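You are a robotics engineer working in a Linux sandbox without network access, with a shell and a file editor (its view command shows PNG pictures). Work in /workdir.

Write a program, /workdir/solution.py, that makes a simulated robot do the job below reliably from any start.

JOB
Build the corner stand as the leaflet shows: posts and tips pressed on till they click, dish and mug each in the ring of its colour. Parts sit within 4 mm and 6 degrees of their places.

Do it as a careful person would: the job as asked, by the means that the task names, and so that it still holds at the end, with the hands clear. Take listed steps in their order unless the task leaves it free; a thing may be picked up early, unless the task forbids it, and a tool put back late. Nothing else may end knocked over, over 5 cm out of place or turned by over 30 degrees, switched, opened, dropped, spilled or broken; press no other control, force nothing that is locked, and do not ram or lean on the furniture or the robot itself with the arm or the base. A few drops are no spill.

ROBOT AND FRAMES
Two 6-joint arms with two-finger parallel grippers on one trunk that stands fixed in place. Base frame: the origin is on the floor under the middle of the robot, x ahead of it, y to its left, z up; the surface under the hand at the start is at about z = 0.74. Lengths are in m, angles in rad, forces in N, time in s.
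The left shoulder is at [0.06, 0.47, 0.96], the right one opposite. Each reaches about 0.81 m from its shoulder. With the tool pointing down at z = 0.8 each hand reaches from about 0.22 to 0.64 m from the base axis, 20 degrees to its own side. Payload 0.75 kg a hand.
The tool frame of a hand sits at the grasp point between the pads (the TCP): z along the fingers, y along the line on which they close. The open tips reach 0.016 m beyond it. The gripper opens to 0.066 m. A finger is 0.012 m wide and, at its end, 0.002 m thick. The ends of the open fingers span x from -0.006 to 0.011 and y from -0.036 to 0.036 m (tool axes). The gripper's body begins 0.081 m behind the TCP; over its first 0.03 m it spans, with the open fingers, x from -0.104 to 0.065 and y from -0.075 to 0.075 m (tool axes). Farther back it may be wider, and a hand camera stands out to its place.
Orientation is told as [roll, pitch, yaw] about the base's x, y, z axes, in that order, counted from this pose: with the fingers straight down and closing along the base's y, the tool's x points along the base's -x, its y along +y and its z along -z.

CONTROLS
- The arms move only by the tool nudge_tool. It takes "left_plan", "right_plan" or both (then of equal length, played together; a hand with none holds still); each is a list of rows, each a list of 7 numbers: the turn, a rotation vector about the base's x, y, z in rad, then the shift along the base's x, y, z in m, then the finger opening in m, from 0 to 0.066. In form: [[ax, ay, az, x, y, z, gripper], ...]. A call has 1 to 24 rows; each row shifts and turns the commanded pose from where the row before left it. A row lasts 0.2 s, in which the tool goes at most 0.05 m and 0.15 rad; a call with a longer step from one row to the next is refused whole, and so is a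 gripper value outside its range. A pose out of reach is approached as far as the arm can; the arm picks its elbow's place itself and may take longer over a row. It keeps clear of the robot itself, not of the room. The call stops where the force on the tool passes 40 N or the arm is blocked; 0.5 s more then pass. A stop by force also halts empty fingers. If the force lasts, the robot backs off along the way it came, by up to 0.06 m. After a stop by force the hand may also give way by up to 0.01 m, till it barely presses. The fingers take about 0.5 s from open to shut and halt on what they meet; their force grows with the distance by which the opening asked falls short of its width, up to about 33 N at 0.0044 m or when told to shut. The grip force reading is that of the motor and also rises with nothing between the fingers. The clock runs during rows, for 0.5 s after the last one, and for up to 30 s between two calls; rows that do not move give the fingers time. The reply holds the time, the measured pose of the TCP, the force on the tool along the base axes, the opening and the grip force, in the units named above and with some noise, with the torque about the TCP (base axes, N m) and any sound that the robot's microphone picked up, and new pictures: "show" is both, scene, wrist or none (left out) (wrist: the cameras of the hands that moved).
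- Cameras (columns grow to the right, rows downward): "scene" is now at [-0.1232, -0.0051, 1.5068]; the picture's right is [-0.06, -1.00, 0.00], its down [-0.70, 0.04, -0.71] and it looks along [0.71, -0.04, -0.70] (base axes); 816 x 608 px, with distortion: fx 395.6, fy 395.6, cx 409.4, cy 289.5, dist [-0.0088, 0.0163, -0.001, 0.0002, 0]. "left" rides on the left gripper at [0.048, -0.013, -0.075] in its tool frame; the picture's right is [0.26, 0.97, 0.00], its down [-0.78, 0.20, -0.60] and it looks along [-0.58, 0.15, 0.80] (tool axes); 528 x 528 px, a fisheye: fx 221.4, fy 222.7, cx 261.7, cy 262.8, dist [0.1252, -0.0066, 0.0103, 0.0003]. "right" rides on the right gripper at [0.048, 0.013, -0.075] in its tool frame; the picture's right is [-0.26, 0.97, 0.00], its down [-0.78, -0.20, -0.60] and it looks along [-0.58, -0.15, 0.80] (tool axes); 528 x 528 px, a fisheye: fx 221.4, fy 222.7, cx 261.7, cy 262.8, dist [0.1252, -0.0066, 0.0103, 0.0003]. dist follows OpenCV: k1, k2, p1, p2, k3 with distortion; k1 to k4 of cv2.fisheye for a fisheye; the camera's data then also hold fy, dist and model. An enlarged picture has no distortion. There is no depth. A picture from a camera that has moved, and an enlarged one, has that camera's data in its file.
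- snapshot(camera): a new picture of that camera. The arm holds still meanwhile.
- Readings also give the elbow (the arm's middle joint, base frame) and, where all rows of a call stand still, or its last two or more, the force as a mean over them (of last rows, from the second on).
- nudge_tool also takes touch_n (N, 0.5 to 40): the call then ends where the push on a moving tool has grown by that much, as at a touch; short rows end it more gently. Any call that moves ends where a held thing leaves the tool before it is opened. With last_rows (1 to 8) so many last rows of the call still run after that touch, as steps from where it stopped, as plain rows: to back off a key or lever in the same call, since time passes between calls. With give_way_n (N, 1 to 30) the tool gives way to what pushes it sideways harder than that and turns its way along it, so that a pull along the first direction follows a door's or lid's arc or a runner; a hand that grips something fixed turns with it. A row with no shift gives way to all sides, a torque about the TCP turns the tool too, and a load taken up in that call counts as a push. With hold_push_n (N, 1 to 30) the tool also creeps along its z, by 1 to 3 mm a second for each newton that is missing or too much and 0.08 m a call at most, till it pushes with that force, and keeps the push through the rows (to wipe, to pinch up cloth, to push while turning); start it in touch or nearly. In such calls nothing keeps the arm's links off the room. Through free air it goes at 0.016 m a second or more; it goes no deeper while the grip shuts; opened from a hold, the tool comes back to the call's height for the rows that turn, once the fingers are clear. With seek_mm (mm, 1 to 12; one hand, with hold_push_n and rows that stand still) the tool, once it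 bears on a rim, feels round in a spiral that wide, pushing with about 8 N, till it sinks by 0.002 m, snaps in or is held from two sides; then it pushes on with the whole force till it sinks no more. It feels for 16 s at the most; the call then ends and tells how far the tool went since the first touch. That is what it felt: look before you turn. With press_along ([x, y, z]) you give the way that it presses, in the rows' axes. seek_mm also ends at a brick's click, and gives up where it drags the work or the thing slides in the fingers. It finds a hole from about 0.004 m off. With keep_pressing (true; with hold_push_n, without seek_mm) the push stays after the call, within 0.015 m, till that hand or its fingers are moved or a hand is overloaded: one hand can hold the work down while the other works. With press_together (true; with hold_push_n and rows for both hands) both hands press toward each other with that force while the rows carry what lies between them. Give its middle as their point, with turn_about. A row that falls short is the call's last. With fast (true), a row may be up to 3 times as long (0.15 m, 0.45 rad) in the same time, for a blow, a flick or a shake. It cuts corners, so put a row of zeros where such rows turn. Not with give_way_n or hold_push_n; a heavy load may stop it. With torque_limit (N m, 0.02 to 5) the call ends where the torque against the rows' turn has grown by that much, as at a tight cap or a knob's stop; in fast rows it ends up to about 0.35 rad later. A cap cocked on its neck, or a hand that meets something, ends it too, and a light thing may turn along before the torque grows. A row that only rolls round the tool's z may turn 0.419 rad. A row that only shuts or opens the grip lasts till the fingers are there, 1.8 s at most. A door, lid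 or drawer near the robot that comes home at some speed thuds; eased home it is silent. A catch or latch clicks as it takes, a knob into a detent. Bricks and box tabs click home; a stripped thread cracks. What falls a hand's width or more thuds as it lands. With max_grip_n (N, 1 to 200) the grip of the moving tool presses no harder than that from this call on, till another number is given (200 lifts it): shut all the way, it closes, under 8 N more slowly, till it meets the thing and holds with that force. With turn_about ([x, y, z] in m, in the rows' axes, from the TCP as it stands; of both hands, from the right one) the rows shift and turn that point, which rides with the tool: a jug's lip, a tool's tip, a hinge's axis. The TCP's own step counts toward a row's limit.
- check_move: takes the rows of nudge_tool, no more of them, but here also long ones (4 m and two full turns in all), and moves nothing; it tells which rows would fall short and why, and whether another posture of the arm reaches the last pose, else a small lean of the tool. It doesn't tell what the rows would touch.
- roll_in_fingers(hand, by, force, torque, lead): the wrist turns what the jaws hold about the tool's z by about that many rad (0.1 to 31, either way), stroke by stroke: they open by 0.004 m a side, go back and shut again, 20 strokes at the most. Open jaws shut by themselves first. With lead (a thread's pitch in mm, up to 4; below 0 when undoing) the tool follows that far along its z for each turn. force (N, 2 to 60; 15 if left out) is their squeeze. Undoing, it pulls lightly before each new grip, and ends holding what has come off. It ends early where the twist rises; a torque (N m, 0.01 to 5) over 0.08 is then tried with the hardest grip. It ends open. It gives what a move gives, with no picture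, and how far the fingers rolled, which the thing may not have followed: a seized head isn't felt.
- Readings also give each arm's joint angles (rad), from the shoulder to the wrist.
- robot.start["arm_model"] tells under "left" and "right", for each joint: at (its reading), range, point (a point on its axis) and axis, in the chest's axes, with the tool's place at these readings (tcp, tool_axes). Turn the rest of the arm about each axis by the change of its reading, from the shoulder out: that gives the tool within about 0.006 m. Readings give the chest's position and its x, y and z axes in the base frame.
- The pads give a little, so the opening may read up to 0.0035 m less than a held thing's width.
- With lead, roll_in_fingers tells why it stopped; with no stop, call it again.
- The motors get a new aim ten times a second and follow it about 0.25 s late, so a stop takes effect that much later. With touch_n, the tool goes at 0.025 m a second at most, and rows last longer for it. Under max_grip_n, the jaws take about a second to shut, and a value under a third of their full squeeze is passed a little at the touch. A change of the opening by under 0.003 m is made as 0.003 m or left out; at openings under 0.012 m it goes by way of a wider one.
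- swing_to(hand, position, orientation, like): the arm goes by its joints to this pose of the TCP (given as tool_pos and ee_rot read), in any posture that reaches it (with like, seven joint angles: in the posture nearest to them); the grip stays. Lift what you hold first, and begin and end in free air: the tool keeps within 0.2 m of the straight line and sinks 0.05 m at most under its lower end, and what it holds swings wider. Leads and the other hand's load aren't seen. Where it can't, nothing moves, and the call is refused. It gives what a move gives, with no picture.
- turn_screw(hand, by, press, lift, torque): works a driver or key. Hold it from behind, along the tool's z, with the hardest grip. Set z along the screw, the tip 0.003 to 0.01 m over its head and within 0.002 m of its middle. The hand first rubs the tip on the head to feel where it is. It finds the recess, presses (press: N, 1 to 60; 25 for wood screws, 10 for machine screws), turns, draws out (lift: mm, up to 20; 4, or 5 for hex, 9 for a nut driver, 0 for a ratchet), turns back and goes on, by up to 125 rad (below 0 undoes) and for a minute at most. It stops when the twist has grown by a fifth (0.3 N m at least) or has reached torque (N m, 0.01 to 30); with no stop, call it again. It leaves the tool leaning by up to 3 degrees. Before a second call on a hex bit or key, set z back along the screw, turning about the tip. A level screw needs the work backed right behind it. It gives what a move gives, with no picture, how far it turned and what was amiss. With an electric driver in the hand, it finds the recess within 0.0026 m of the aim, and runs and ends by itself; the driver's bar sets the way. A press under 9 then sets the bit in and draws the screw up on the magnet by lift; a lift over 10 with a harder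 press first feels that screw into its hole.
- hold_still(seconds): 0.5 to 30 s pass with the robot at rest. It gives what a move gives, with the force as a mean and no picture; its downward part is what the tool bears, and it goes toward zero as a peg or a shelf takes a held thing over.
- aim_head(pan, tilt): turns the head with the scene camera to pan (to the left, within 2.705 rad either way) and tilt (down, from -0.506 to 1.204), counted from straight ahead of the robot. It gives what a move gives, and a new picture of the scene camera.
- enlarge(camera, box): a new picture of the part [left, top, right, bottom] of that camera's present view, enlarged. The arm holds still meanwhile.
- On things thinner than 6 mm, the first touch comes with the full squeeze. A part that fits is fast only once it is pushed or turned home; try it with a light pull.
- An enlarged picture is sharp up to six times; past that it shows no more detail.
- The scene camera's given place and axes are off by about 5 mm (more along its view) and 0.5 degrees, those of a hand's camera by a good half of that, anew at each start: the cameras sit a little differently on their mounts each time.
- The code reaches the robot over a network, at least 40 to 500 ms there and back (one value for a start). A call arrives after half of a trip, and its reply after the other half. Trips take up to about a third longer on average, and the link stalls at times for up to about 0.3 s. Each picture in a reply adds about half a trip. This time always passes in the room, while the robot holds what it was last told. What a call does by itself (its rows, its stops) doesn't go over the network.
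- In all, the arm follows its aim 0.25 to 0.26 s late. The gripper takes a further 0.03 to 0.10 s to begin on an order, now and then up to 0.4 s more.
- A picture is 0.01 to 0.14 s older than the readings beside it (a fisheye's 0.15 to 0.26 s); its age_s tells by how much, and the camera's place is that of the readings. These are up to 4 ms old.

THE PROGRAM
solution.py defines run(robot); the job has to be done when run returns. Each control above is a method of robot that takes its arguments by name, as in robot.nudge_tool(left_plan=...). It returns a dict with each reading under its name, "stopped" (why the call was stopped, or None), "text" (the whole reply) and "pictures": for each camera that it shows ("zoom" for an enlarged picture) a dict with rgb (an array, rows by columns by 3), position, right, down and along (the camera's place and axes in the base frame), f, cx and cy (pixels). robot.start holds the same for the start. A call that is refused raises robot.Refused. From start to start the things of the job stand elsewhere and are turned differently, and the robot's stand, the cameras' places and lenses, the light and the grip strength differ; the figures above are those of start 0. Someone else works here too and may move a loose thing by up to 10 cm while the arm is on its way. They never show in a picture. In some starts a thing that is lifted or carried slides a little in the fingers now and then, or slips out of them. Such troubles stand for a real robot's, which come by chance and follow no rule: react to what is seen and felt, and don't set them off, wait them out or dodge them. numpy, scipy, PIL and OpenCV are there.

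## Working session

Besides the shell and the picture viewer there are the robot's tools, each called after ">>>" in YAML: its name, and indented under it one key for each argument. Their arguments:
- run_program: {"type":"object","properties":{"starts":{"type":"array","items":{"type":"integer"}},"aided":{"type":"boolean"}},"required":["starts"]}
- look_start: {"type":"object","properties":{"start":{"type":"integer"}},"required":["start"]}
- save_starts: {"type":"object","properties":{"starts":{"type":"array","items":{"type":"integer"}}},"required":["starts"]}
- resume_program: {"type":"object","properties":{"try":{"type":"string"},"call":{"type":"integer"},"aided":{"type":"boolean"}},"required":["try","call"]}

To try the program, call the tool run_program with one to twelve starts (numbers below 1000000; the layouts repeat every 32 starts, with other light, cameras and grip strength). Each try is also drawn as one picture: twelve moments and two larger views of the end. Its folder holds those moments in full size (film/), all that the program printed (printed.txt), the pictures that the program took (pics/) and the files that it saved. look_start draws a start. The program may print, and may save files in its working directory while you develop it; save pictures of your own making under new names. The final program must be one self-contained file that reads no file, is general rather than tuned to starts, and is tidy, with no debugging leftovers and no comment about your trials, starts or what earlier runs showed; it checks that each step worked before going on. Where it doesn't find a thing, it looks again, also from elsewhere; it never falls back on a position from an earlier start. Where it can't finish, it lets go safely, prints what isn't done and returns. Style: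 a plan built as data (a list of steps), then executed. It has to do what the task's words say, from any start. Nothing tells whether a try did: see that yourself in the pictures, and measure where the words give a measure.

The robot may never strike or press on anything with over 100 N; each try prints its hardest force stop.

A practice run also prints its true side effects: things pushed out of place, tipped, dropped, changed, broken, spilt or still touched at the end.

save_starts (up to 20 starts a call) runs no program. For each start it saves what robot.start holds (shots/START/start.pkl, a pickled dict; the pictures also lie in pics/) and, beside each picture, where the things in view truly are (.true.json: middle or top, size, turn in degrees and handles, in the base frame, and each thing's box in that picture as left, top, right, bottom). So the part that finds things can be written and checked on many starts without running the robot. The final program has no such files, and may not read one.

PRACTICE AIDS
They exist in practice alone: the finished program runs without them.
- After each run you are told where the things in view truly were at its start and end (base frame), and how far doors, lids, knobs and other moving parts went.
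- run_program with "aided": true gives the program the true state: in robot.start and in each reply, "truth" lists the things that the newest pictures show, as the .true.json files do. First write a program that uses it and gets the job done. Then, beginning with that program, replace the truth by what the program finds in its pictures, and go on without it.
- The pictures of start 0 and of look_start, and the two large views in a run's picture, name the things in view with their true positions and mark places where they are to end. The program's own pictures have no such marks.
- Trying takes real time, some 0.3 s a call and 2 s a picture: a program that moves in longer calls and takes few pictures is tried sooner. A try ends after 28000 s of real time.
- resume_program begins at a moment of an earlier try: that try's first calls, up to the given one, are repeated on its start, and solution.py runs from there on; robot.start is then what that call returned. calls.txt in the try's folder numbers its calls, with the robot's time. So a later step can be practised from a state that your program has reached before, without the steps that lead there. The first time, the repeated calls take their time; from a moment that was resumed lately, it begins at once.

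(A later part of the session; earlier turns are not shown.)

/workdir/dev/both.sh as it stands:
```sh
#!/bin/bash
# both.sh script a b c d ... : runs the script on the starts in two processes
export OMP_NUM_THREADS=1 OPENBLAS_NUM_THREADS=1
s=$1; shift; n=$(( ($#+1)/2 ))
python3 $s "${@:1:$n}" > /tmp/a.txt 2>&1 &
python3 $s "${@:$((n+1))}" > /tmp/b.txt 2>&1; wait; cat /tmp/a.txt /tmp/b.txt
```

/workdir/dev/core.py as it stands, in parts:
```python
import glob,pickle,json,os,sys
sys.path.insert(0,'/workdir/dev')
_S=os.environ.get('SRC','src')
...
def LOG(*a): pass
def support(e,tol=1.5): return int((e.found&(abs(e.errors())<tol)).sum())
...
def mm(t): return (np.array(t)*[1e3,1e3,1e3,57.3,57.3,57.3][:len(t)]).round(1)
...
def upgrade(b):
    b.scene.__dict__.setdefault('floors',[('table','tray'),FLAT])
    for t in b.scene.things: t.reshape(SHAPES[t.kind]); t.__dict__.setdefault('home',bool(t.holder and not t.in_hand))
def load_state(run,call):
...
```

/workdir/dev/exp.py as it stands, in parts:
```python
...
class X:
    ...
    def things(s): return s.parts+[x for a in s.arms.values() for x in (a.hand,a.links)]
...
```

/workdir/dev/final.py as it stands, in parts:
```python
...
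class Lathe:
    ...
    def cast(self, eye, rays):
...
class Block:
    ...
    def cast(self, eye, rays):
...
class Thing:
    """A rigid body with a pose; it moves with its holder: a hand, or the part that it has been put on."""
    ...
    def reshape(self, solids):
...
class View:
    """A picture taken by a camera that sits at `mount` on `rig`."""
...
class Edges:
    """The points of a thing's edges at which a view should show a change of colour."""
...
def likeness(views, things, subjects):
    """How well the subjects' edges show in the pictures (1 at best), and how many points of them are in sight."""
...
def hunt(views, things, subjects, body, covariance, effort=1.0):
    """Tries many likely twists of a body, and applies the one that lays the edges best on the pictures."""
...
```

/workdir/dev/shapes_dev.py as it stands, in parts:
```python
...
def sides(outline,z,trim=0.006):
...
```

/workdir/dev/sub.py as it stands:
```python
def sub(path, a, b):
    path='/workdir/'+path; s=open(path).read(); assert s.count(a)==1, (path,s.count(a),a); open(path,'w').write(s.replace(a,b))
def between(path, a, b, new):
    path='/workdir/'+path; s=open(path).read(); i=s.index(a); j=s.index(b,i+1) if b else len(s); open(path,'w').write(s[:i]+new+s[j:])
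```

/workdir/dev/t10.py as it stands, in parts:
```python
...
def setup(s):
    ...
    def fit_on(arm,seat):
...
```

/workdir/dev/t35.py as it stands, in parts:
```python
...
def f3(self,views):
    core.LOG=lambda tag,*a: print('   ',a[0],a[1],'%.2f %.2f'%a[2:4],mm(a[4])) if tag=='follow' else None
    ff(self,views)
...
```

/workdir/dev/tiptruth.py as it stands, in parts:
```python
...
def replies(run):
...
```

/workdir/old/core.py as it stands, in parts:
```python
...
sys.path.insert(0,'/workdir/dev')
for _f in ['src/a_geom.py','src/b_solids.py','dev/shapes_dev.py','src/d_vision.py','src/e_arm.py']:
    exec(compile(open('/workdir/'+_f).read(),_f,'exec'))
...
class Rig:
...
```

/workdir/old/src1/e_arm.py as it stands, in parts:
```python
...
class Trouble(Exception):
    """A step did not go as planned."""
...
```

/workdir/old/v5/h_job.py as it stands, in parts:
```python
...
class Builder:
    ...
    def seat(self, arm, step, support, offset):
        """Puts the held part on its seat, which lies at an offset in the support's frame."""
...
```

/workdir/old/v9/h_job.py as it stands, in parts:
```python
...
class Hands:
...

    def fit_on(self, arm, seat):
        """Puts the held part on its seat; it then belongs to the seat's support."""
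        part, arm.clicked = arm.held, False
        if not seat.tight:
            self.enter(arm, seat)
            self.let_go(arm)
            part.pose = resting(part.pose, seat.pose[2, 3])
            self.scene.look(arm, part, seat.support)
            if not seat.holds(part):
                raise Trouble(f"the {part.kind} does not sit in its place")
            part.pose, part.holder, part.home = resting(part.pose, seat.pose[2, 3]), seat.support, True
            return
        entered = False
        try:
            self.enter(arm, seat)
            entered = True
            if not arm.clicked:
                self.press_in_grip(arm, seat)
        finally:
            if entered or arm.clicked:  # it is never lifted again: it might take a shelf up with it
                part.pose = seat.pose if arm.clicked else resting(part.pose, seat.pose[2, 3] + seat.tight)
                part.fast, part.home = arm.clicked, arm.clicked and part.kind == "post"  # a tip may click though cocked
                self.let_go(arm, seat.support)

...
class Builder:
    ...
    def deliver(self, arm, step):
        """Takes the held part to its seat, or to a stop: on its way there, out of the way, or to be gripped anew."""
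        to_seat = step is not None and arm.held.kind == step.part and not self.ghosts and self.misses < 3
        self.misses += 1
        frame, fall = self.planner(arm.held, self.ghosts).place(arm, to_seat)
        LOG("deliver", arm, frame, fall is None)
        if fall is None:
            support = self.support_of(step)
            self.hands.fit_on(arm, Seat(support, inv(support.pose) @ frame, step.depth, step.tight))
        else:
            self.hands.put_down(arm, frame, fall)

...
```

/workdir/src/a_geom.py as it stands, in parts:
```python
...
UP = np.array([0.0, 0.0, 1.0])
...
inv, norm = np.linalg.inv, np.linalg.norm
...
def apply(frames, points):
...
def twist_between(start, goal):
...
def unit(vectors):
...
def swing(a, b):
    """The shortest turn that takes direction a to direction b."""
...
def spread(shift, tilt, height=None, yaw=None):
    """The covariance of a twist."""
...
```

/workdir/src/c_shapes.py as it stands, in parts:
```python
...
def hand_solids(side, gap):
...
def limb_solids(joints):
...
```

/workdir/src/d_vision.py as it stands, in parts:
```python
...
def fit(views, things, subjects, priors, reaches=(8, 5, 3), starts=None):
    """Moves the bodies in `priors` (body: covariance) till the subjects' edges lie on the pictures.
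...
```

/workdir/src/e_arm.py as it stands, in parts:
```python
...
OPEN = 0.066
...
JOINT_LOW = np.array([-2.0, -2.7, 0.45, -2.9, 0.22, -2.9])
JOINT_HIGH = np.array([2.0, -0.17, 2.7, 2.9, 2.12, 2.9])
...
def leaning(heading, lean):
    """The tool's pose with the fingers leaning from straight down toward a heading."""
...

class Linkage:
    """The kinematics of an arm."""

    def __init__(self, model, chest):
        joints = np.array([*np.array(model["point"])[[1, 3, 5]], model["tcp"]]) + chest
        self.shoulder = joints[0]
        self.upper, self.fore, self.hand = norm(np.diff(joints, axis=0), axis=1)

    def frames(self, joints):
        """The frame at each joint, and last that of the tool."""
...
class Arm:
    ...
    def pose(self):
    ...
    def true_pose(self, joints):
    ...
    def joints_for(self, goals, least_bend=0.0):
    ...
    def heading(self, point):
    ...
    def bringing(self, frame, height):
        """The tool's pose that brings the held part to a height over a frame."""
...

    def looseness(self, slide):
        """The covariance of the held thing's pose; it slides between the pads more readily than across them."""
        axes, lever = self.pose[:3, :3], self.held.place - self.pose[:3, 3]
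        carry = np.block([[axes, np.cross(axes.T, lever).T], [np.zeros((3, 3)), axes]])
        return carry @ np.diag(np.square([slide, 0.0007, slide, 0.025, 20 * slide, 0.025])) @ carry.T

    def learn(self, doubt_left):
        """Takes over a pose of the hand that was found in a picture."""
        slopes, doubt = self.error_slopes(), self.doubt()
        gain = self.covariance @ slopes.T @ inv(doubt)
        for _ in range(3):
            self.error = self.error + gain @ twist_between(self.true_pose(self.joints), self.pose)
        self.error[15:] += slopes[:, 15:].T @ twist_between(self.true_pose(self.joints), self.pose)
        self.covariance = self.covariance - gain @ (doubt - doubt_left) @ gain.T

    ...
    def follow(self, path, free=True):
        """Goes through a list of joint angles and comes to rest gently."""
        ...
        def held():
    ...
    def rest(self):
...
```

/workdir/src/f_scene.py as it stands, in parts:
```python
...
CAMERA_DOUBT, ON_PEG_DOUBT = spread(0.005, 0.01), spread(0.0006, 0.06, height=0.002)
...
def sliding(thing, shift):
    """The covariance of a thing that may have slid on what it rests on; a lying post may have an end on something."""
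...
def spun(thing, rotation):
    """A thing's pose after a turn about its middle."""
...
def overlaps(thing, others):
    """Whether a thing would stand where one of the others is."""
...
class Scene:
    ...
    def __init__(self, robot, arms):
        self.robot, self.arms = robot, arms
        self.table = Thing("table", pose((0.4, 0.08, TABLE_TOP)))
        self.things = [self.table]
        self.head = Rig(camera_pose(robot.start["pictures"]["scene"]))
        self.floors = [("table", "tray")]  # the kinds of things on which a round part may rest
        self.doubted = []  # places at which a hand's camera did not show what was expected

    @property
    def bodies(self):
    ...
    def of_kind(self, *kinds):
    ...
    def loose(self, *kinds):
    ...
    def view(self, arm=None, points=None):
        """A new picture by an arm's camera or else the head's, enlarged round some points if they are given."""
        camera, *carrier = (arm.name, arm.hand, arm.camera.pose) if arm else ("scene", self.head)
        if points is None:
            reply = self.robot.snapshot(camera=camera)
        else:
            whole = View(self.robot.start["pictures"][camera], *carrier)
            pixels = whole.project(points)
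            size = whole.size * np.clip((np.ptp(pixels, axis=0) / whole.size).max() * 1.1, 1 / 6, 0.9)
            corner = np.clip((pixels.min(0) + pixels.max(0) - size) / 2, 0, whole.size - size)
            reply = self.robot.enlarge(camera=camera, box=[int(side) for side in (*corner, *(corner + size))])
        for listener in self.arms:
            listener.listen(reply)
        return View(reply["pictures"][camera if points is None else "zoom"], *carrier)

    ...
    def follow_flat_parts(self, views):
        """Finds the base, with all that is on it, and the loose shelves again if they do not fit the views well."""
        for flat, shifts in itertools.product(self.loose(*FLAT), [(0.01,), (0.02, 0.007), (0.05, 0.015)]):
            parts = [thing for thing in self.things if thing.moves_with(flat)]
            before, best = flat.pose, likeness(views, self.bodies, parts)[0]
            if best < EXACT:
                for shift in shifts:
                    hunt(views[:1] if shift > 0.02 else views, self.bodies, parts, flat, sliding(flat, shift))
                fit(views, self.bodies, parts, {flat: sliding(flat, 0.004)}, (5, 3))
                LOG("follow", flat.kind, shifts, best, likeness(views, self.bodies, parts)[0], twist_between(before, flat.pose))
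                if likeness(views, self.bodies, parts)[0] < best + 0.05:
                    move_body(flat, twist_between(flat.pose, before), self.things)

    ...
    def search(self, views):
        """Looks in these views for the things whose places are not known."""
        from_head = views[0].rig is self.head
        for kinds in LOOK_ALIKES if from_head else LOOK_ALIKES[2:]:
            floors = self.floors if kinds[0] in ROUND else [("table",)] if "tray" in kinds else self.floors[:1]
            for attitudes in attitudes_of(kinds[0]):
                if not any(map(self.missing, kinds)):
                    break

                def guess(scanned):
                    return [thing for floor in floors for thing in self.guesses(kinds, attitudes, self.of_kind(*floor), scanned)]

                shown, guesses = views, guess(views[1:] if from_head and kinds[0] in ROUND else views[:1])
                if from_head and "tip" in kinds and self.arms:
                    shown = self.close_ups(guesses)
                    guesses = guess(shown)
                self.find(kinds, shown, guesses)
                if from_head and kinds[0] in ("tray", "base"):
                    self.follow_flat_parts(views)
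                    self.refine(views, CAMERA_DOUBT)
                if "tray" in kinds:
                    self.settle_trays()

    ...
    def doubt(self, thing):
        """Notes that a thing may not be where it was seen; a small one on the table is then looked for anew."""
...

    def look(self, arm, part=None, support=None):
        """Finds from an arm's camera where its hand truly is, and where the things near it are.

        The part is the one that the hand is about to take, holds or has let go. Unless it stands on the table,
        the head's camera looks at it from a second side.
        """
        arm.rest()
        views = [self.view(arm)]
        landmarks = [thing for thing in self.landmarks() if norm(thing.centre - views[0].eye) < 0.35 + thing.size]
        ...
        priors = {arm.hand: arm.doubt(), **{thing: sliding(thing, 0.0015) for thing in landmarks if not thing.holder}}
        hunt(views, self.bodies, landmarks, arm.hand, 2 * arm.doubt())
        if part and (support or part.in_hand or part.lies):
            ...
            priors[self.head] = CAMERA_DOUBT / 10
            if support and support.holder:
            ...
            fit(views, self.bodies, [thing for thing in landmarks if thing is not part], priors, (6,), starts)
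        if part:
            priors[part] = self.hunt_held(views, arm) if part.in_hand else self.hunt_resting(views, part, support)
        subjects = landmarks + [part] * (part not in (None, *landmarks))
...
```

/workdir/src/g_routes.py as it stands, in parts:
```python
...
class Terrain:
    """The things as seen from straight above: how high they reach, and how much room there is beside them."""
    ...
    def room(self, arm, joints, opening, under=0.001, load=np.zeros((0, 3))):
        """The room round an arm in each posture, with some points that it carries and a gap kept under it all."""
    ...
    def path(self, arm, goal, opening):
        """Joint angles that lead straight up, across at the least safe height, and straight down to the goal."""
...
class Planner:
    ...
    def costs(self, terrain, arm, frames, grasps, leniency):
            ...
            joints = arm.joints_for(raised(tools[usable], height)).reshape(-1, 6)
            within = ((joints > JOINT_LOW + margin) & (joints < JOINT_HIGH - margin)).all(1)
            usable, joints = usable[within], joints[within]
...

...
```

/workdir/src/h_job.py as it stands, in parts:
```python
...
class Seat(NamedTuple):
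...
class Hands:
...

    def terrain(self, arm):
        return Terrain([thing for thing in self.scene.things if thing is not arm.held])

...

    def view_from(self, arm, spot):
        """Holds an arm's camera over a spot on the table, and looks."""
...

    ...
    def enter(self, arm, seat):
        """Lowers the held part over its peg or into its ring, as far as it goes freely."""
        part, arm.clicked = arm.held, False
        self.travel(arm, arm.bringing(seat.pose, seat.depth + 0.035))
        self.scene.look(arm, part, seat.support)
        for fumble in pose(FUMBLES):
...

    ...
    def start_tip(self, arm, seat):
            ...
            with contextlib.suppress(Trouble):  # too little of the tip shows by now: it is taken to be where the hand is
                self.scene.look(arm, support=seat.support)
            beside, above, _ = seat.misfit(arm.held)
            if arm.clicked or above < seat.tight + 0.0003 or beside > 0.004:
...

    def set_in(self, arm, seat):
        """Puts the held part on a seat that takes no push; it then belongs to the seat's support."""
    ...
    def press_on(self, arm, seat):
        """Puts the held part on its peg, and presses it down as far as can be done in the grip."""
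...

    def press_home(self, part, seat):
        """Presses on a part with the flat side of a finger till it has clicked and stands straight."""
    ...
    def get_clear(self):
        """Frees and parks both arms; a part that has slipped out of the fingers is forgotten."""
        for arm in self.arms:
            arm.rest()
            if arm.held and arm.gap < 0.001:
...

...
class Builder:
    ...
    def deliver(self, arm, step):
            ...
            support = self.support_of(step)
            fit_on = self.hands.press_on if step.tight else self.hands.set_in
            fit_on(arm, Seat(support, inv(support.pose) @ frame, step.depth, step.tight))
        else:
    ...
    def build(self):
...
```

```bash
cd /workdir && python3 - <<'EOF'
import sys; sys.path.insert(0,'dev')
from sub import *
sub('src/f_scene.py','''("tray", "base"):
                    self.follow_flat_parts(views)
''','''("tray", "base"):
''')
EOF
ls runs/036_start20/state* | head -4; sed -n 58,68p runs/036_start20/calls.txt | cut -c1-100
cat > dev/t36.py <<'EOF'
import sys; sys.path.insert(0,'/workdir/dev')
import core
from core import *
from tiptruth import replies
b=load_state('036_start20',67); sc=b.scene
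V=[]
for i,(n,kw,r) in enumerate(replies('036_start20')):
    if 58<i<=67 and n in('snapshot','enlarge') and kw['camera']=='scene':
        p=list(r['pictures'].values())[0]; p['rgb']=cv2.imdecode(p['rgb'],1); V.append(View(p,sc.head))
    if i>67: break
print(len(V))
core.LOG=lambda tag,*a: print('   ',a[0],a[1],'%.2f %.2f'%a[2:4],mm(a[4])) if tag=='follow' else None
import time; t=time.time(); sc.follow_flat_parts(V); print(time.time()-t)
base=sc.of_kind('base')[0]; good=base.pose; rng=np.random.default_rng(1); core.LOG=lambda *a:None
for k in range(16):
    d=[0.015,0.04,0.07,0.1][k%4]; a=rng.uniform(0,6.3); base.pose=good; base.pose=pose((d*np.cos(a),d*np.sin(a),0))@spun(base,(0,0,rng.normal()*3*d))
    e0=mm(twist_between(good,base.pose)); sc.follow_flat_parts(V); print(e0[[0,1,5]],mm(twist_between(good,base.pose))[[0,1,5]])
EOF
python3 dev/t36.py
```

```text
runs/036_start20/state000.pk
runs/036_start20/state067.pk
runs/036_start20/state081.pk
runs/036_start20/state095.pk
58 143.1 s enlarge
59 144.8 s nudge_tool
60 150.5 s nudge_tool
61 152.3 s nudge_tool
62 153.1 s nudge_tool
63 153.3 s snapshot
64 153.5 s enlarge
65 153.7 s enlarge
66 153.9 s enlarge
67 154.1 s enlarge
68 161.6 s nudge_tool
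5
    base (0.01,) 0.47 0.89 [-12.6   5.1  -0.    0.   -0.    0.2]
0.7588086128234863
[-16.6   2.    2.1] [ 0. -0. -0.]
[30.4 17.2 -9. ] [-0. -0.  0.]
[-31.4  72.8   5.4] [0. 0. 0.]
[ 39.1 -72.9  10. ] [0. 0. 0.]
[-14.8  -3.6   0.8] [-0.  0.  0.]
[ -1.7 -34.2   3.8] [-0. -0.  0.]
[-32.5  58.1  -2. ] [-0. -0. -0.]
[-42.6 109.5  10.3] [-0.  0.  0.]
[10.5 10.  -0.8] [ 0. -0. -0.]
[12.7 35.6 -1.8] [ 0. -0. -0.]
[  3.4 -75.2  -3.3] [0. 0. 0.]
[-116.8   32.9   17.3] [-107.6  248.7   18.7]
[ 18.  -11.   -4.9] [ 0. -0. -0.]
[-36.5 -15.2  -2.9] [ 0. -0. -0.]
[35.  63.4  2.6] [ 0. -0. -0.]
[ 84.1  35.2 -19.1] [ 0. -0. -0.]
```

```bash
cd /workdir && python3 - <<'EOF'
import sys; sys.path.insert(0,'dev')
from sub import *
F,H,G,E='src/f_scene.py','src/h_job.py','src/g_routes.py','src/e_arm.py'
sub(F,'''                if likeness(views, self.bodies, parts)[0] < best + 0.05:
''','''                others = [other for other in self.loose(*FLAT) if other is not flat]
                if likeness(views, self.bodies, parts)[0] < best + 0.05 or overlaps(flat, others):
''')
sub(F,'''        self.doubted = []  # places at which a hand's camera did not show what was expected
''','''        self.doubted = []  # places at which a hand's camera did not show what was expected
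        self.witness = None  # an arm whose camera is pointed at the other's work
''')
between(F,'    def look(self, arm, part=None, support=None):','        if part:\n            priors[part]','''    def look(self, arm, part=None, support=None, reach=0.35):
        """Finds from an arm's camera where its hand truly is, and where the things within some reach of it are.

        The part is the one that the hand is about to take, holds or has let go. Unless it stands on the table,
        the head's camera and the witness look at it from other sides.
        """
        arm.rest()
        views = [self.view(arm)]
        landmarks = [thing for thing in self.landmarks() if norm(thing.centre - views[0].eye) < reach + thing.size]
        starts = {body: body.pose for body in (self.head, *self.bodies)}
        priors = {arm.hand: arm.doubt(), **{thing: sliding(thing, 0.0015) for thing in landmarks if not thing.holder}}
        hunt(views, self.bodies, landmarks, arm.hand, 2 * arm.doubt())
        if part and (support or part.in_hand or part.lies):
            corners = np.vstack([thing.corners for thing in (part, support) if thing])
            for other in [None] + [self.witness] * bool(self.witness):
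                views.append(self.view(other, corners))
                priors[views[-1].rig] = other.doubt() if other else CAMERA_DOUBT / 10
            if support and support.holder:
                priors[support] = sliding(support, 0.0005)
            fit(views, self.bodies, [thing for thing in landmarks if thing is not part], priors, (6,), starts)
''')
between(E,'    def looseness(self, slide):','    def learn(','''    def looseness(self, slide):
        """The covariance of the held thing's pose: it slides most readily down between the pads, and pivots there."""
        axes, lever = self.pose[:3, :3], self.held.place - self.pose[:3, 3]
        carry = np.block([[axes, np.cross(axes.T, lever).T], [np.zeros((3, 3)), axes]])
        play = np.diag(np.square([slide / 2, 0.0007, slide / 2, 0.025, 20 * slide, 0.025]))
        return carry @ play @ carry.T + spread(0, 0, height=slide)

''')
sub(E,'''class Linkage:
''','''def within_limits(joints, margin):
    return ((joints > JOINT_LOW + margin) & (joints < JOINT_HIGH - margin)).all(-1)


class Linkage:
''')
sub(G,'within = ((joints > JOINT_LOW + margin) & (joints < JOINT_HIGH - margin)).all(1)','within = within_limits(joints, margin)')
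between(H,'    def terrain(self, arm):','    def view_from(','''    def other(self, arm):
        return self.arms[arm is self.arms[0]]

    def terrain(self, arm):
        other = self.other(arm)
        return Terrain([thing for thing in self.scene.things if thing is not arm.held]
                       + [other.hand, other.limbs] * (arm is self.scene.witness))

    def travel(self, arm, goal):
        arm.follow(self.terrain(arm).path(arm, goal, arm.gap if arm.held else arm.opening))

    def park(self, arm):
        """Takes an arm out of the way of the other one and of the head's camera."""
        place = np.array([0.3, 0.55 * arm.side, 1.04])
        if norm(arm.pose[:3, 3] - place) > 0.05:
            self.travel(arm, pose(place) @ leaning(arm.heading(place), 0.3))

    def take_turn(self, arm):
        self.park(self.other(arm))

    def viewpoint(self, arm, point):
        """A pose from which an arm's camera looks down at a point from the arm's own side."""
        for turn_away, lean, distance in itertools.product((0, -0.3, 0.3), (0.8, 0.95, 0.65), (0.2, 0.26)):
            goal = pose(point) @ leaning(arm.heading(point) + turn_away, lean) @ pose(-distance * UP)
            joints = arm.joints_for(goal[None])
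            if within_limits(joints, 0.2) and self.terrain(arm).room(arm, joints, OPEN, 0.03) > 0.05:
                return goal
        raise Trouble(f"the {arm.name} arm has no place to look from")

    @contextlib.contextmanager
    def watched(self, arm, seat):
        """Meanwhile the other arm looks at a seat from the side, if it can: one camera tells depth poorly."""
        witness = self.scene.witness = self.other(arm)
        try:
            try:
                witness.opening = OPEN
                self.travel(witness, self.viewpoint(witness, seat.pose[:3, 3]))
                self.scene.look(witness, support=seat.support, reach=0.55)
            except Trouble as trouble:
                LOG("NO WITNESS", trouble)
                self.park(witness)
                self.scene.witness = None
            yield
        finally:
            try:
                self.park(witness)
            finally:
                self.scene.witness = None

''')
sub(H,'''        part, arm.clicked = arm.held, False
        self.travel(arm, arm.bringing(seat.pose, seat.depth + 0.035))
''','''        part, arm.clicked = arm.held, False
''')
sub(H,'''                self.scene.look(arm, support=seat.support)
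            beside''','''                self.scene.look(arm, self.scene.witness and arm.held, seat.support)
            beside''')
sub(H,'''    def press_home(self, part, seat):''','''    def fit_on(self, arm, seat):
        self.travel(arm, arm.bringing(seat.pose, seat.depth + 0.035))
        if seat.tight:
            with self.watched(arm, seat):
                self.press_on(arm, seat)
        else:
            self.set_in(arm, seat)

    def press_home(self, part, seat):''')
sub(H,'''            fit_on = self.hands.press_on if step.tight else self.hands.set_in
            fit_on(arm, Seat(''','''            self.hands.fit_on(arm, Seat(''')
sub('dev/core.py',"    b.scene.__dict__.setdefault('floors'","    b.scene.__dict__.setdefault('witness',None); b.scene.__dict__.setdefault('floors'")
EOF
cat dev/t10.py | head -60
```

```text
# offline: routes for all layouts from the truth
import sys,time; sys.path.insert(0,'/workdir/dev')
from core import *
import json
def all_truth(s):
    seen=[]
    for cam in('scene','left','right'):
        for t in json.load(open(f'/workdir/shots/{s}/pics/000_{cam}.true.json'))['things']:
            if not any(u['name']==t['name'] and u['centre']==t['centre'] for u in seen): seen.append(t)
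    return seen
def setup(s):
    class R: Refused=ValueError; start=pickle.load(open(f'/workdir/shots/{s}/start.pkl','rb'))
    b=Builder(R,leaflet_plan()); sc=b.scene; sc.things=truth_things(all_truth(s)); base,=sc.of_kind('base')
    if not sc.of_kind('leaflet'): sc.things.append(Thing('leaflet',flat_pose(base.centre[0]+0.2,base.centre[1],0.74)))
    if len(sc.of_kind('tray'))<2:
        P=np.mean([p.place for p in sc.of_kind('post')],0); S=np.mean([p.centre for p in sc.of_kind('soap shelf','mug shelf')],0)
        for c in (P,S):
            if all(norm(t.place[:2]-c[:2])>0.1 for t in sc.of_kind('tray')): sc.things.append(Thing('tray',flat_pose(c[0],c[1],0.74)))
    return b,sc,base
if __name__=='__main__':
  import core
  for s in map(int,sys.argv[1:]):
    b,sc,base=setup(s); out=[]; t0=time.time()
    def pick(r):
        g=inv(r.part.pose)@r.tool; r.arm.hand.pose=r.tool; r.arm.gap=r.width; r.arm.held=r.part; r.part.holder=r.arm.hand
        out.append('%s%s%.1f/%.0f'%(r.part.kind[0]+'*' if r.ghosts else '',r.arm.name[0].upper() if r.width>0.004 else r.arm.name[0],np.arccos(-r.tool[2,2]),r.cost))
        if r.part.kind=='post' and not r.part.lies and r.part.place[2]>.743: sc.things.append(Thing('tray pin',pose(r.part.place)))
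    def fit_on(arm,seat):
        p=arm.held; p.pose=seat.pose; p.holder=seat.support; arm.held=None; p.home=not seat.tight; out.append(' '*p.home)
    def press_home(p,seat):
        r=Planner(sc,p,seat.pose,leniency=0.5).push(); p.home=p.fast=True
        out.append('(%s%.0f) '%(r.arm.name[0],r.cost))
    def put_down(arm,f,fall): p=arm.held; p.pose=f; p.holder=None; arm.held=None; out.append('>'+'!'*bool(fall))
    b.hands.pick,b.hands.set_in,b.hands.press_on,b.hands.put_down,b.hands.press_home=pick,fit_on,fit_on,put_down,press_home; b.prepared=True; b.take_stock=b.hands.get_clear=lambda:None; b.look_around=lambda v:None
    core.print=lambda t:out.append('[%s]'%t[:45])
    b.build(); print(s,'%.0fs'%(time.time()-t0),''.join(out).replace('[The stand is built.]',''),flush=True)
```

```bash
cd /workdir && cat > dev/t37.py <<'EOF'
# offline: witness viewpoints for all layouts
import sys,time; sys.path.insert(0,'/workdir/dev')
from core import *
import core
from t10 import setup
def tele(arm,goal):
    j=arm.joints_for(goal,JOINT_LOW[2]); before=arm.pose; arm.joints=j; arm.hand.pose=arm.true_pose(j)
    if arm.held: arm.held.pose=arm.pose@inv(before)@arm.held.pose
    arm.hand.reshape(hand_solids(arm.side,arm.gap)); arm.limbs.reshape(limb_solids([f[:3,3] for f in arm.linkage.frames(j)[1:4]]))
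def parkpose(arm): p=np.array([0.3,0.55*arm.side,1.04]); return pose(p)@leaning(arm.heading(p),0.3)
for s in map(int,sys.argv[1:]):
    b,sc,base=setup(s); out=[]; t0=time.time(); H=b.hands
    for a in b.arms: tele(a,parkpose(a))
    def pick(r):
        r.arm.gap=r.width; tele(r.arm,r.tool); r.arm.held=r.part; r.part.holder=r.arm.hand
        if r.part.kind=='post' and not r.part.lies and r.part.place[2]>.743: sc.things.append(Thing('tray pin',pose(r.part.place)))
    def fit_on(arm,seat):
        p=arm.held
        if seat.tight:
            tele(arm,arm.bringing(seat.pose,seat.depth+0.035)); w=sc.witness=H.other(arm); w.gap=OPEN; tele(w,parkpose(w))
            try:
                g=H.viewpoint(w,seat.pose[:3,3]); path=H.terrain(w).path(w,g,OPEN); tele(w,g); tele(arm,arm.bringing(seat.pose,seat.depth+0.007))
                pic=dict(rgb=np.zeros((528,528,3)),f=900.,cx=264,cy=264); eye=(w.pose@w.camera.pose)[:3,3]
                v=View(pic,Rig(pose(eye,swing(UP,unit(p.centre-eye))))); n=len(Edges(v,p,sc.bodies)); n0=len(Edges(v,p,[sc.table,p]))
                r0=unit((p.centre-(arm.pose@arm.camera.pose)[:3,3])*(1,1,0)); r1=unit((p.centre-eye)*(1,1,0))
                back=H.terrain(w).path(w,parkpose(w),OPEN)
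                out.append('%s%s l%.1f d%.0f a%.0f %d/%d z%.2f|'%(p.kind[0],w.name[0],np.arccos(-g[2,2]),100*norm(g[:3,3]-seat.pose[:3,3]),np.degrees(np.arccos(r0@r1)),n,n0,max(w.true_pose(np.vstack([path,back]))[:,2,3])))
            except Trouble as t: out.append('[%s]'%t)
            sc.witness=None; tele(w,parkpose(w))
        p.pose=seat.pose; p.holder=seat.support; arm.held=None; p.home=p.fast=True; tele(arm,parkpose(arm))
    def put_down(arm,f,fall): p=arm.held; p.pose=f; p.holder=None; arm.held=None; tele(arm,parkpose(arm))
    H.pick,H.fit_on,H.put_down=pick,fit_on,put_down; b.prepared=True; b.take_stock=H.get_clear=lambda:None; b.look_around=lambda v:None
    core.print=lambda t:out.append('[%s]'%t[:45])
    b.build(); print(s,'%.0fs'%(time.time()-t0),''.join(out).replace('[The stand is built.]',''),flush=True)
EOF
bash dev/both.sh dev/t37.py 0 3 17 20 1 26 9 13
```

```text
0 28s pl l0.7 d26 a89 84/155 z1.04|pl l0.7 d26 a78 63/156 z1.06|pl l0.7 d26 a97 75/156 z1.04|pl l0.8 d26 a75 99/142 z1.04|pl l0.8 d20 a78 51/137 z1.05|pl l0.8 d26 a98 73/153 z1.04|tl l0.8 d26 a46 7/80 z1.15|tl l0.8 d20 a110 43/96 z1.12|tl l0.8 d20 a114 46/96 z1.10|
3 45s pr l0.8 d26 a35 70/152 z1.08|pr l0.7 d26 a74 67/155 z1.07|pr l1.0 d26 a49 69/117 z1.06|pr l0.8 d26 a96 50/117 z1.08|pr l0.8 d26 a61 65/150 z1.06|pr l1.0 d26 a49 30/79 z1.18|tr l1.0 d20 a75 11/17 z1.12|tr l0.8 d20 a89 49/96 z1.13|tr l0.8 d20 a87 42/95 z1.13|
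17 48s pr l0.8 d26 a47 55/153 z1.07|pl l0.7 d26 a86 75/156 z1.05|pl l0.7 d26 a80 91/156 z1.04|pr l0.8 d20 a121 98/130 z1.07|pl l0.8 d26 a87 32/132 z1.05|pl l0.8 d26 a81 105/137 z1.04|tr l0.8 d26 a75 34/79 z1.16|tl l0.8 d20 a102 28/96 z1.11|tr l0.8 d20 a82 25/96 z1.13|
20 60s pr l0.8 d20 a104 62/184 z1.10|pr l0.8 d26 a44 44/151 z1.06|pr l0.7 d26 a173 115/155 z1.09|pr l0.8 d26 a72 39/136 z1.08|pl l0.8 d26 a84 61/120 z1.04|pr l0.8 d20 a79 36/129 z1.08|tr l1.0 d20 a74 13/49 z1.12|tr l0.8 d26 a71 28/78 z1.16|tr l1.0 d26 a53 14/51 z1.13|
1 42s pr l0.7 d26 a167 117/155 z1.07|pl l0.7 d26 a92 82/155 z1.04|pl l0.7 d26 a92 92/156 z1.04|pr l0.8 d20 a167 48/142 z1.07|pl l0.8 d26 a93 56/151 z1.04|pl l0.8 d20 a92 112/157 z1.04|tr l0.8 d20 a75 17/96 z1.13|tr l0.8 d26 a57 22/79 z1.15|tl l0.8 d20 a93 47/96 z1.10|
26 53s pr l0.8 d26 a55 58/153 z1.07|pl l0.7 d26 a79 72/155 z1.05|pl l0.7 d26 a74 86/155 z1.04|pr l1.0 d26 a41 11/81 z1.06|pl l0.8 d26 a79 70/128 z1.05|pl l0.8 d26 a75 106/141 z1.04|tr l0.8 d26 a68 18/77 z1.17|tl l0.8 d20 a94 27/95 z1.11|tr l0.8 d26 a75 18/77 z1.16|
9 41s pr l0.8 d26 a53 73/153 z1.06|pl l0.7 d26 a85 86/155 z1.05|pl l0.7 d26 a98 97/155 z1.04|[the right arm has no place to look from]pl l0.8 d26 a86 49/146 z1.04|pl l0.8 d26 a99 99/151 z1.04|tr l0.8 d20 a79 18/95 z1.13|tl l0.8 d20 a86 23/96 z1.10|tr l0.8 d20 a166 46/95 z1.12|
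13 34s pl l0.7 d26 a78 82/155 z1.05|pl l0.7 d26 a86 67/155 z1.05|pl l0.7 d26 a96 89/155 z1.04|pl l0.8 d26 a79 101/122 z1.04|pl l0.8 d26 a86 14/150 z1.05|pl l0.8 d26 a96 90/150 z1.04|tr l0.8 d26 a50 12/76 z1.15|tl l0.8 d20 a87 25/96 z1.11|tl l0.8 d20 a96 48/95 z1.10|
```

```bash
cd /workdir && python3 - <<'EOF'
import sys; sys.path.insert(0,'dev')
from sub import *
H='src/h_job.py'
sub('dev/t10.py',"    return b,sc,base","    sc.table=sc.things[0]; sc.table.pose=pose(np.mean([t.place for t in sc.of_kind('tray')],0))\n    return b,sc,base")
between(H,'    def viewpoint(self, arm, point):','    def view_from(','''    def viewpoint(self, arm):
        """The pose from which an arm's camera best sees the foot of what the other arm holds, across that one's view."""
        other, foot = self.other(arm), self.other(arm).held.place
        turns, leans, distances = np.array(list(itertools.product(np.linspace(-0.6, 0.6, 5), (0.65, 0.8, 0.95), (0.2, 0.26)))).T
        goals = pose(foot) @ leaning(arm.heading(foot) + turns, leans) @ pose(np.outer(-distances, UP))
        joints = arm.joints_for(goals)
        usable = within_limits(joints, 0.15) & (self.terrain(arm).room(arm, joints, OPEN, 0.03) > 0.05)
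        if not usable.any():
            raise Trouble(f"the {arm.name} arm has no place to look from")
        merits = []
        for eye in apply(goals[usable], arm.camera.pose[:3, 3])[:, 0]:
            _, materials, _ = cast(self.scene.bodies, eye, unit(foot + np.vstack([0.007 * CUBE, 0.012 * CUBE]) + 0.005 * UP - eye))
            across = norm(np.cross(unit(foot - eye), unit(foot - apply(other.pose, other.camera.pose[:3, 3]))))
            merits.append(across * np.mean(~np.isin(materials, (MATERIAL["robot"], MATERIAL["room"]))))
        return goals[usable][np.argmax(merits - 0.15 * turns[usable] ** 2 - 0.5 * distances[usable])]

    def call_witness(self, arm, support):
        """Points an arm's camera at the other one's work, if it can: one camera alone tells depth poorly."""
        self.scene.witness = arm
        try:
            arm.opening = OPEN
            self.travel(arm, self.viewpoint(arm))
            self.scene.look(arm, support=support, reach=0.55)
        except Trouble as trouble:
            LOG("NO WITNESS", trouble)
            self.dismiss_witness()

    def dismiss_witness(self):
        if self.scene.witness:
            self.park(self.scene.witness)
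        self.scene.witness = None

''')
sub(H,'''            with self.watched(arm, seat):
                self.press_on(arm, seat)
''','''            self.call_witness(self.other(arm), seat.support)
            self.press_on(arm, seat)
            self.dismiss_witness()
''')
sub(H,'''        """Frees and parks both arms; a part that has slipped out of the fingers is forgotten."""
''','''        """Frees and parks both arms; a part that has slipped out of the fingers is forgotten."""
        self.dismiss_witness()
''')
sub(H,'''        if self.scene.witness:
            self.park(self.scene.witness)
        self.scene.witness = None
''','''        try:
            if self.scene.witness:
                self.park(self.scene.witness)
        finally:
            self.scene.witness = None
''')
sub('dev/t37.py',"H.viewpoint(w,seat.pose[:3,3])","H.viewpoint(w)")
sub('dev/t37.py',"l%.1f d%.0f a%.0f %d/%d z%.2f|'%(p.kind[0],w.name[0],np.arccos(-g[2,2]),100*norm(g[:3,3]-seat.pose[:3,3]),np.degrees(np.arccos(r0@r1)),n,n0,max(w.true_pose(np.vstack([path,back]))[:,2,3]))","%.1f r%.1f a%.0f %d|'%(p.kind[0],w.name[0],np.arccos(-g[2,2]),abs(w.joints[3]),np.degrees(np.arccos(r0@r1)),n)")
EOF
bash dev/both.sh dev/t37.py 0 3 17 20 1 26 9 13 2 5 29 31
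```

```text
0 28s pl 1.0 r1.7 a106 99|pl 1.0 r1.5 a95 82|pl 1.0 r1.7 a114 89|pl 1.0 r1.1 a92 102|pl 1.0 r0.9 a96 90|pl 1.0 r1.1 a115 92|tl 1.0 r0.9 a80 45|tl 0.8 r0.4 a93 41|tl 0.8 r0.7 a148 56|
3 40s pr 1.0 r0.9 a52 82|pr 1.0 r1.2 a91 83|pr 1.0 r1.0 a66 65|pr 1.0 r0.6 a113 100|pr 1.0 r0.9 a95 92|pr 1.0 r0.9 a66 67|tr 1.0 r0.0 a75 29|tr 1.0 r0.6 a72 30|tr 1.0 r0.6 a104 40|
17 45s pr 1.0 r1.0 a64 78|pl 1.0 r1.6 a103 98|pl 1.0 r1.7 a98 115|pr 1.0 r0.8 a138 116|pl 1.0 r1.0 a104 99|pl 1.0 r1.1 a98 113|tr 1.0 r0.6 a92 42|tl 0.8 r0.0 a102 41|tr 1.0 r0.8 a117 35|
20 57s pr 1.0 r0.9 a121 103|pr 1.0 r1.1 a61 77|pr 0.8 r0.0 a173 125|pr 1.0 r0.6 a89 81|pl 1.0 r1.1 a101 104|pr 1.0 r0.7 a96 84|tr 1.0 r0.0 a74 31|tr 1.0 r0.0 a71 31|tr 1.0 r0.0 a53 20|
1 40s pr 0.7 r0.0 a166 137|pl 1.0 r1.7 a109 100|pl 1.0 r1.5 a109 103|pr 0.7 r0.0 a167 141|pl 1.0 r1.1 a110 105|pl 1.0 r1.0 a110 105|tr 1.0 r0.6 a58 38|tr 1.0 r0.9 a92 34|tl 1.0 r0.0 a93 42|
26 45s pr 1.0 r1.0 a72 92|pl 1.0 r1.6 a96 133|pl 1.0 r1.7 a92 115|pr 1.0 r0.9 a58 84|pl 1.0 r1.0 a96 96|pl 1.0 r1.1 a92 108|tr 1.0 r0.0 a67 25|tl 1.0 r0.0 a94 44|tr 1.0 r0.0 a75 37|
9 34s pr 1.0 r1.1 a70 80|pl 1.0 r1.7 a103 90|pl 1.0 r1.6 a116 104|pr 1.0 r0.9 a41 68|pl 1.0 r1.1 a103 101|pl 1.0 r1.0 a116 102|tr 1.0 r0.0 a79 38|tl 1.0 r0.7 a104 40|tr 0.8 r0.4 a177 76|
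13 34s pl 1.0 r1.7 a96 134|pl 1.0 r1.6 a103 88|pl 1.0 r1.7 a113 106|pl 1.0 r1.1 a95 105|pl 1.0 r1.0 a103 90|pl 1.0 r1.1 a113 103|tr 1.0 r0.8 a84 46|tl 1.0 r0.0 a88 45|tl 1.0 r0.0 a97 42|
2 54s pl 1.0 r1.7 a90 105|pl 1.0 r1.5 a95 81|pl 1.0 r1.7 a111 94|pl 1.0 r1.1 a106 103|pl 1.0 r0.9 a96 84|pl 1.0 r1.1 a112 99|tl 1.0 r0.7 a91 44|tl 1.0 r0.0 a95 43|tl 0.8 r0.5 a109 41|
5 46s [the right arm has no place to look from]pr 1.0 r1.4 a127 103|pr 1.0 r1.1 a75 76|pr 1.0 r0.9 a91 75|pl 1.0 r1.1 a98 97|pl 1.0 r0.0 a97 143|tr 1.0 r0.0 a79 31|tr 1.0 r0.6 a77 45|tr 1.0 r0.8 a60 17|
29 34s pr 1.0 r1.1 a25 65|pl 1.0 r1.7 a105 98|pl 1.0 r1.5 a123 110|pr 0.7 r0.0 a170 163|pl 1.0 r1.1 a105 99|pl 1.0 r0.0 a106 101|tr 1.0 r0.0 a78 40|tl 1.0 r0.7 a106 40|tl 0.8 r0.0 a107 40|
31 43s pl 1.0 r1.7 a98 105|pl 1.0 r1.7 a106 74|pl 1.0 r1.6 a117 102|pr 1.0 r1.0 a113 115|pl 1.0 r1.1 a106 91|pl 1.0 r1.1 a117 103|tr 1.0 r0.8 a113 42|tr 1.0 r0.9 a126 38|tr 0.8 r0.0 a167 54|
```

```bash
cd /workdir && python3 - <<'EOF'
import sys; sys.path.insert(0,'dev')
from sub import *
sub('src/h_job.py','merits - 0.15 * turns[usable] ** 2 - 0.5','merits - 0.1 * joints[usable, 3] ** 2 - 0.5')
EOF
echo '{"dump":1,"steps":3}' > dev/cfg.json
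```

```text
(no output)
```

>>> run_program:
  starts: [20,17]
  aided: true

```text
start 20: the program ran to its end; ended at 333 s after 183 calls; force stops 0; side effects: none; picture: runs/037_start20/film.png
truly, at the start (base frame, m): marble stand base middle [0.504, 0.155, 0.756], turned -109.0 degrees; soap shelf middle [0.406, 0.367, 0.759], turned -90.0 degrees; mug shelf middle [0.576, 0.367, 0.758], turned -90.0 degrees; round soap dish middle [0.614, -0.064, 0.757], turned -4.0 degrees; tooth mug middle [0.707, -0.168, 0.777], turned -72.0 degrees; bamboo post middle [0.519, -0.073, 0.792], turned -90.0 degrees; bamboo post middle [0.519, -0.128, 0.792], turned -90.0 degrees; bamboo post middle [0.518, -0.183, 0.792], turned -90.0 degrees; bamboo post middle [0.454, -0.073, 0.792], turned -90.0 degrees; bamboo post middle [0.454, -0.128, 0.792], turned -90.0 degrees; bamboo post middle [0.453, -0.183, 0.792], turned -90.0 degrees; post tip middle [0.443, 0.002, 0.751], turned 86.0 degrees; post tip middle [0.355, -0.045, 0.756], turned 168.0 degrees; post tip middle [0.363, -0.168, 0.756], turned 153.0 degrees; black post tray middle [0.484, -0.128, 0.747], turned -90.0 degrees; black shelf tray middle [0.491, 0.367, 0.745], turned -90.0 degrees
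truly, at the end (base frame, m): marble stand base middle [0.504, 0.155, 0.756], turned -108.0 degrees; soap shelf middle [0.406, 0.367, 0.759], turned -90.0 degrees; mug shelf middle [0.576, 0.367, 0.758], turned -90.0 degrees; round soap dish middle [0.614, -0.064, 0.757], turned -4.0 degrees; tooth mug middle [0.707, -0.168, 0.777], turned -72.0 degrees; bamboo post middle [0.54, 0.087, 0.807], turned -33.0 degrees; bamboo post middle [0.519, -0.128, 0.792], turned -90.0 degrees; bamboo post middle [0.518, -0.183, 0.792], turned -90.0 degrees; bamboo post middle [0.574, 0.191, 0.807], turned -21.0 degrees; bamboo post middle [0.471, 0.225, 0.807], turned 38.0 degrees; bamboo post middle [0.453, -0.183, 0.792], turned -90.0 degrees; post tip middle [0.443, 0.002, 0.751], turned 86.0 degrees; post tip middle [0.355, -0.045, 0.756], turned 168.0 degrees; post tip middle [0.363, -0.168, 0.756], turned 153.0 degrees; black shelf tray middle [0.491, 0.367, 0.745], turned -90.0 degrees; corner stand leaflet middle [0.797, 0.154, 0.873], turned -86.0 degrees

start 17: the program ran to its end; ended at 459 s after 208 calls; force stops 0; side effects: none; picture: runs/037_start17/film.png
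truly, at the start (base frame, m): marble stand base middle [0.487, 0.084, 0.756], turned -112.0 degrees; soap shelf middle [0.398, 0.297, 0.759], turned -85.0 degrees; mug shelf middle [0.567, 0.313, 0.758], turned -85.0 degrees; round soap dish middle [0.603, -0.119, 0.757], turned -88.0 degrees; tooth mug middle [0.605, -0.205, 0.782], turned -88.0 degrees; bamboo post middle [0.519, -0.11, 0.792], turned -88.0 degrees; bamboo post middle [0.521, -0.165, 0.792], turned -88.0 degrees; bamboo post middle [0.523, -0.22, 0.792], turned -88.0 degrees; bamboo post middle [0.454, -0.111, 0.792], turned -88.0 degrees; bamboo post middle [0.456, -0.166, 0.792], turned -88.0 degrees; bamboo post middle [0.458, -0.221, 0.792], turned -88.0 degrees; post tip middle [0.38, -0.035, 0.751], turned 93.0 degrees; post tip middle [0.332, -0.197, 0.756], turned -94.0 degrees; post tip middle [0.492, -0.041, 0.751], turned -40.0 degrees; black post tray middle [0.486, -0.166, 0.747], turned -88.0 degrees; black shelf tray middle [0.482, 0.305, 0.745], turned -85.0 degrees
truly, at the end (base frame, m): marble stand base middle [0.487, 0.084, 0.756], turned -111.0 degrees; soap shelf middle [0.398, 0.297, 0.759], turned -85.0 degrees; mug shelf middle [0.567, 0.313, 0.758], turned -85.0 degrees; round soap dish middle [0.603, -0.119, 0.757], turned -88.0 degrees; tooth mug middle [0.605, -0.205, 0.782], turned -88.0 degrees; bamboo post middle [0.52, 0.014, 0.807], turned -22.0 degrees; bamboo post middle [0.521, -0.165, 0.792], turned -88.0 degrees; bamboo post middle [0.458, 0.155, 0.807], turned -139.0 degrees; bamboo post middle [0.56, 0.116, 0.807], turned -22.0 degrees; bamboo post middle [0.456, -0.166, 0.792], turned -88.0 degrees; bamboo post middle [0.458, -0.221, 0.792],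 turned -88.0 degrees; post tip middle [0.38, -0.035, 0.751], turned 93.0 degrees; post tip middle [0.332, -0.197, 0.756], turned -94.0 degrees; post tip middle [0.354, -0.115, 0.756], turned -84.0 degrees; black shelf tray middle [0.482, 0.305, 0.745], turned -85.0 degrees; corner stand leaflet middle [0.786, 0.1, 0.873], turned -92.0 degrees
```

```bash
cd /workdir && bash dev/brief.sh 037; grep -E "look#|NO WIT|follow" runs/037_start20/dev.log | cut -c1-170 | sed -n 5,40p; python3 dev/show.py 037_start20 0.6 7 8 10 11 14 17
```

```text
== /workdir/runs/037_start17
38 t158 #4 tip(aside) l c7.6 l0.60 | stop  minq 0.80/0.78 n4
66 t228 #8 post l c1.8 l0.70 | seat | d(0.7,1.8) | snap@10.5  minq 0.81/0.70 n7
113 t338 #15 post r c1.1 l0.60 | seat | d(0.3,4.6) | snap@5.5  minq 0.85/0.74 n7
164 t459 #22 post r c3.9 l0.90 | seat | d(0.6,1.6) | snap@8.0 | **208 #29 end  minq 0.72/0.74 n7
== /workdir/runs/037_start20
36 t140 #4 post l c0.9 l0.60 | seat | d(0.9,1.7) | snap@5.5  minq 0.76/0.77 n7
89 t244 #11 post l c2.2 l0.80 | seat | d(0.6,1.5) | snap@18.0  minq 0.69/0.70 n7
139 t349 #18 post l c2.3 l0.80 | seat | d(0.4,1.7) | snap@10.5 | **183 #24 end  minq 0.82/0.72 n6
 36  137   look#4 q [0.85 1.  ] hand [ 2.  -1.7  1.4 -0.2  0.8  0. ] 
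 42  157   look#5 q [0.89 0.81] hand [ 1.4 -0.5 -0.2  0.3 -0.4 -0.1]  part [-0.1  0.1  0. ] err [-0.6 -0.1 -0. ] tilt 0
 45  161   look#6 q [0.86 0.81] hand [ 0.3  0.3  0.   0.  -0.2  0.1]  part [ 0.2 -0.3 -0. ] err [-0.5 -0.4 -0. ] tilt 0
 57  188   look#7 q [0.77 1.  ] hand [-2.1  1.7  1.3  0.4  0.4  0.1] 
 61  193   look#8 q [0.82 0.77] hand [ 1.   1.8  0.3 -0.3  0.2 -0.5]  inhand [-1.6  0.2  1.9 -0.3 -1.8  0.2] err [-0.1 -0.6  0.7] tilt 3
 66  201   look#9 q [0.82 0.81] hand [ 0.2  0.5  0.1 -0.1  0.1 -0.1]  inhand [-0.1  0.   0.  -0.  -0.   0. ] err [-0.2 -0.2  0.9] tilt 1
 71  209   look#10 q [0.79 0.83] hand [ 0.2  0.3  0.2 -0.   0.1  0. ]  inhand [-0.1 -0.   0.1  0.1 -0.1 -0.1] err [ 0.2 -0.   0.5] tilt 1
 82  226   look#11 q [0.76 0.8 ] hand [-0.   0.5  0.1 -0.1 -0.  -0.1]  inhand [ 0.3 -0.  -0.1  0.1  0.2 -0.1] err [-0.2 -0.5  0.7] tilt 1
 92  251   look#12 q [0.88 0.87] hand [-0.4 -0.4 -0.2  0.   0.  -0. ]  part [0.1 0.7 0. ] err [-1.9 -1.2 -0. ] tilt 0
 95  255   look#13 q [0.84 0.92] hand [-0.   0.2 -0.4 -0.  -0.1 -0.1]  part [ 0.4 -0.4  0. ] err [-1.5 -1.6 -0. ] tilt 0
104  280   look#14 q [0.71 1.  ] hand [ 0.2 -0.2 -0.1  0.5  0.1  0.3] 
108  287   look#15 q [0.76 0.77] hand [-0.2 -0.3 -0.5 -0.  -0.  -0.3]  inhand [-1.9  0.2 -0.2  0.2 -0.2  0.2] err [ 0.1 -1.3  0.7] tilt 3
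113  296   look#16 q [0.7  0.72] hand [ 0.1 -0.1 -0.1  0.  -0.1 -0. ]  inhand [-0.1 -0.1  0.2  0.1 -0.2 -0.1] err [-0.4 -1.5  1. ] tilt 1
118  305   look#17 q [0.69 0.7 ] hand [ 0.3  0.1 -0.2  0.  -0.1 -0. ]  inhand [-0.  -0.1  0.   0.1 -0.2 -0.1] err [-0.2 -0.9 -0. ] tilt 0
127  322   look#18 q [0.71 0.74] hand [-0.   0.1 -0.3 -0.  -0.   0.1]  inhand [ 0.1  0.2 -0.1 -0.2  0.   0.2] err [-0.6 -0.8  0.5] tilt 0
142  357   look#19 q [0.87 0.76] hand [-0.3 -0.3 -0.2  0.1  0.  -0.1]  part [-0.7  0.6 -0. ] err [-2.8 -0.4 -0. ] tilt 0
145  362   look#20 q [0.82 0.84] hand [ 0.5 -0.  -0.4  0.2 -0.1 -0. ]  part [ 0.6 -0.5 -0. ] err [-2.1 -0.9 -0. ] tilt 0
155  383 NO WITNESS the right arm has no place to look from
158  389   look#21 q [0.83 0.8 ] hand [-0.   0.1 -0.   0.1 -0.1 -0.2]  inhand [-2.7  0.1  4.   0.1 -3.5  0.2] err [-0.7 -0.2  0.7] tilt 7
162  398   look#22 q [0.85 0.72] hand [ 0.1  0.3 -0.2 -0.   0.  -0.1]  inhand [ 0.1  0.1  0.1 -0.2  0.   0.2] err [-0.2  0.6  0.9] tilt 0
166  405   look#23 q [0.85 0.76] hand [-0.2 -0.  -0.  -0.   0.  -0. ]  inhand [-0.   0.   0.  -0.  -0.1  0. ] err [-0.3  0.1  0.9] tilt 0
176  421   look#24 q [0.82 0.78] hand [ 0.2  0.3 -0.2 -0.1  0.   0. ]  inhand [ 0.1  0.2 -0.2 -0.1  0.1  0.1] err [-0.1 -0.1  0.7] tilt 1
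```

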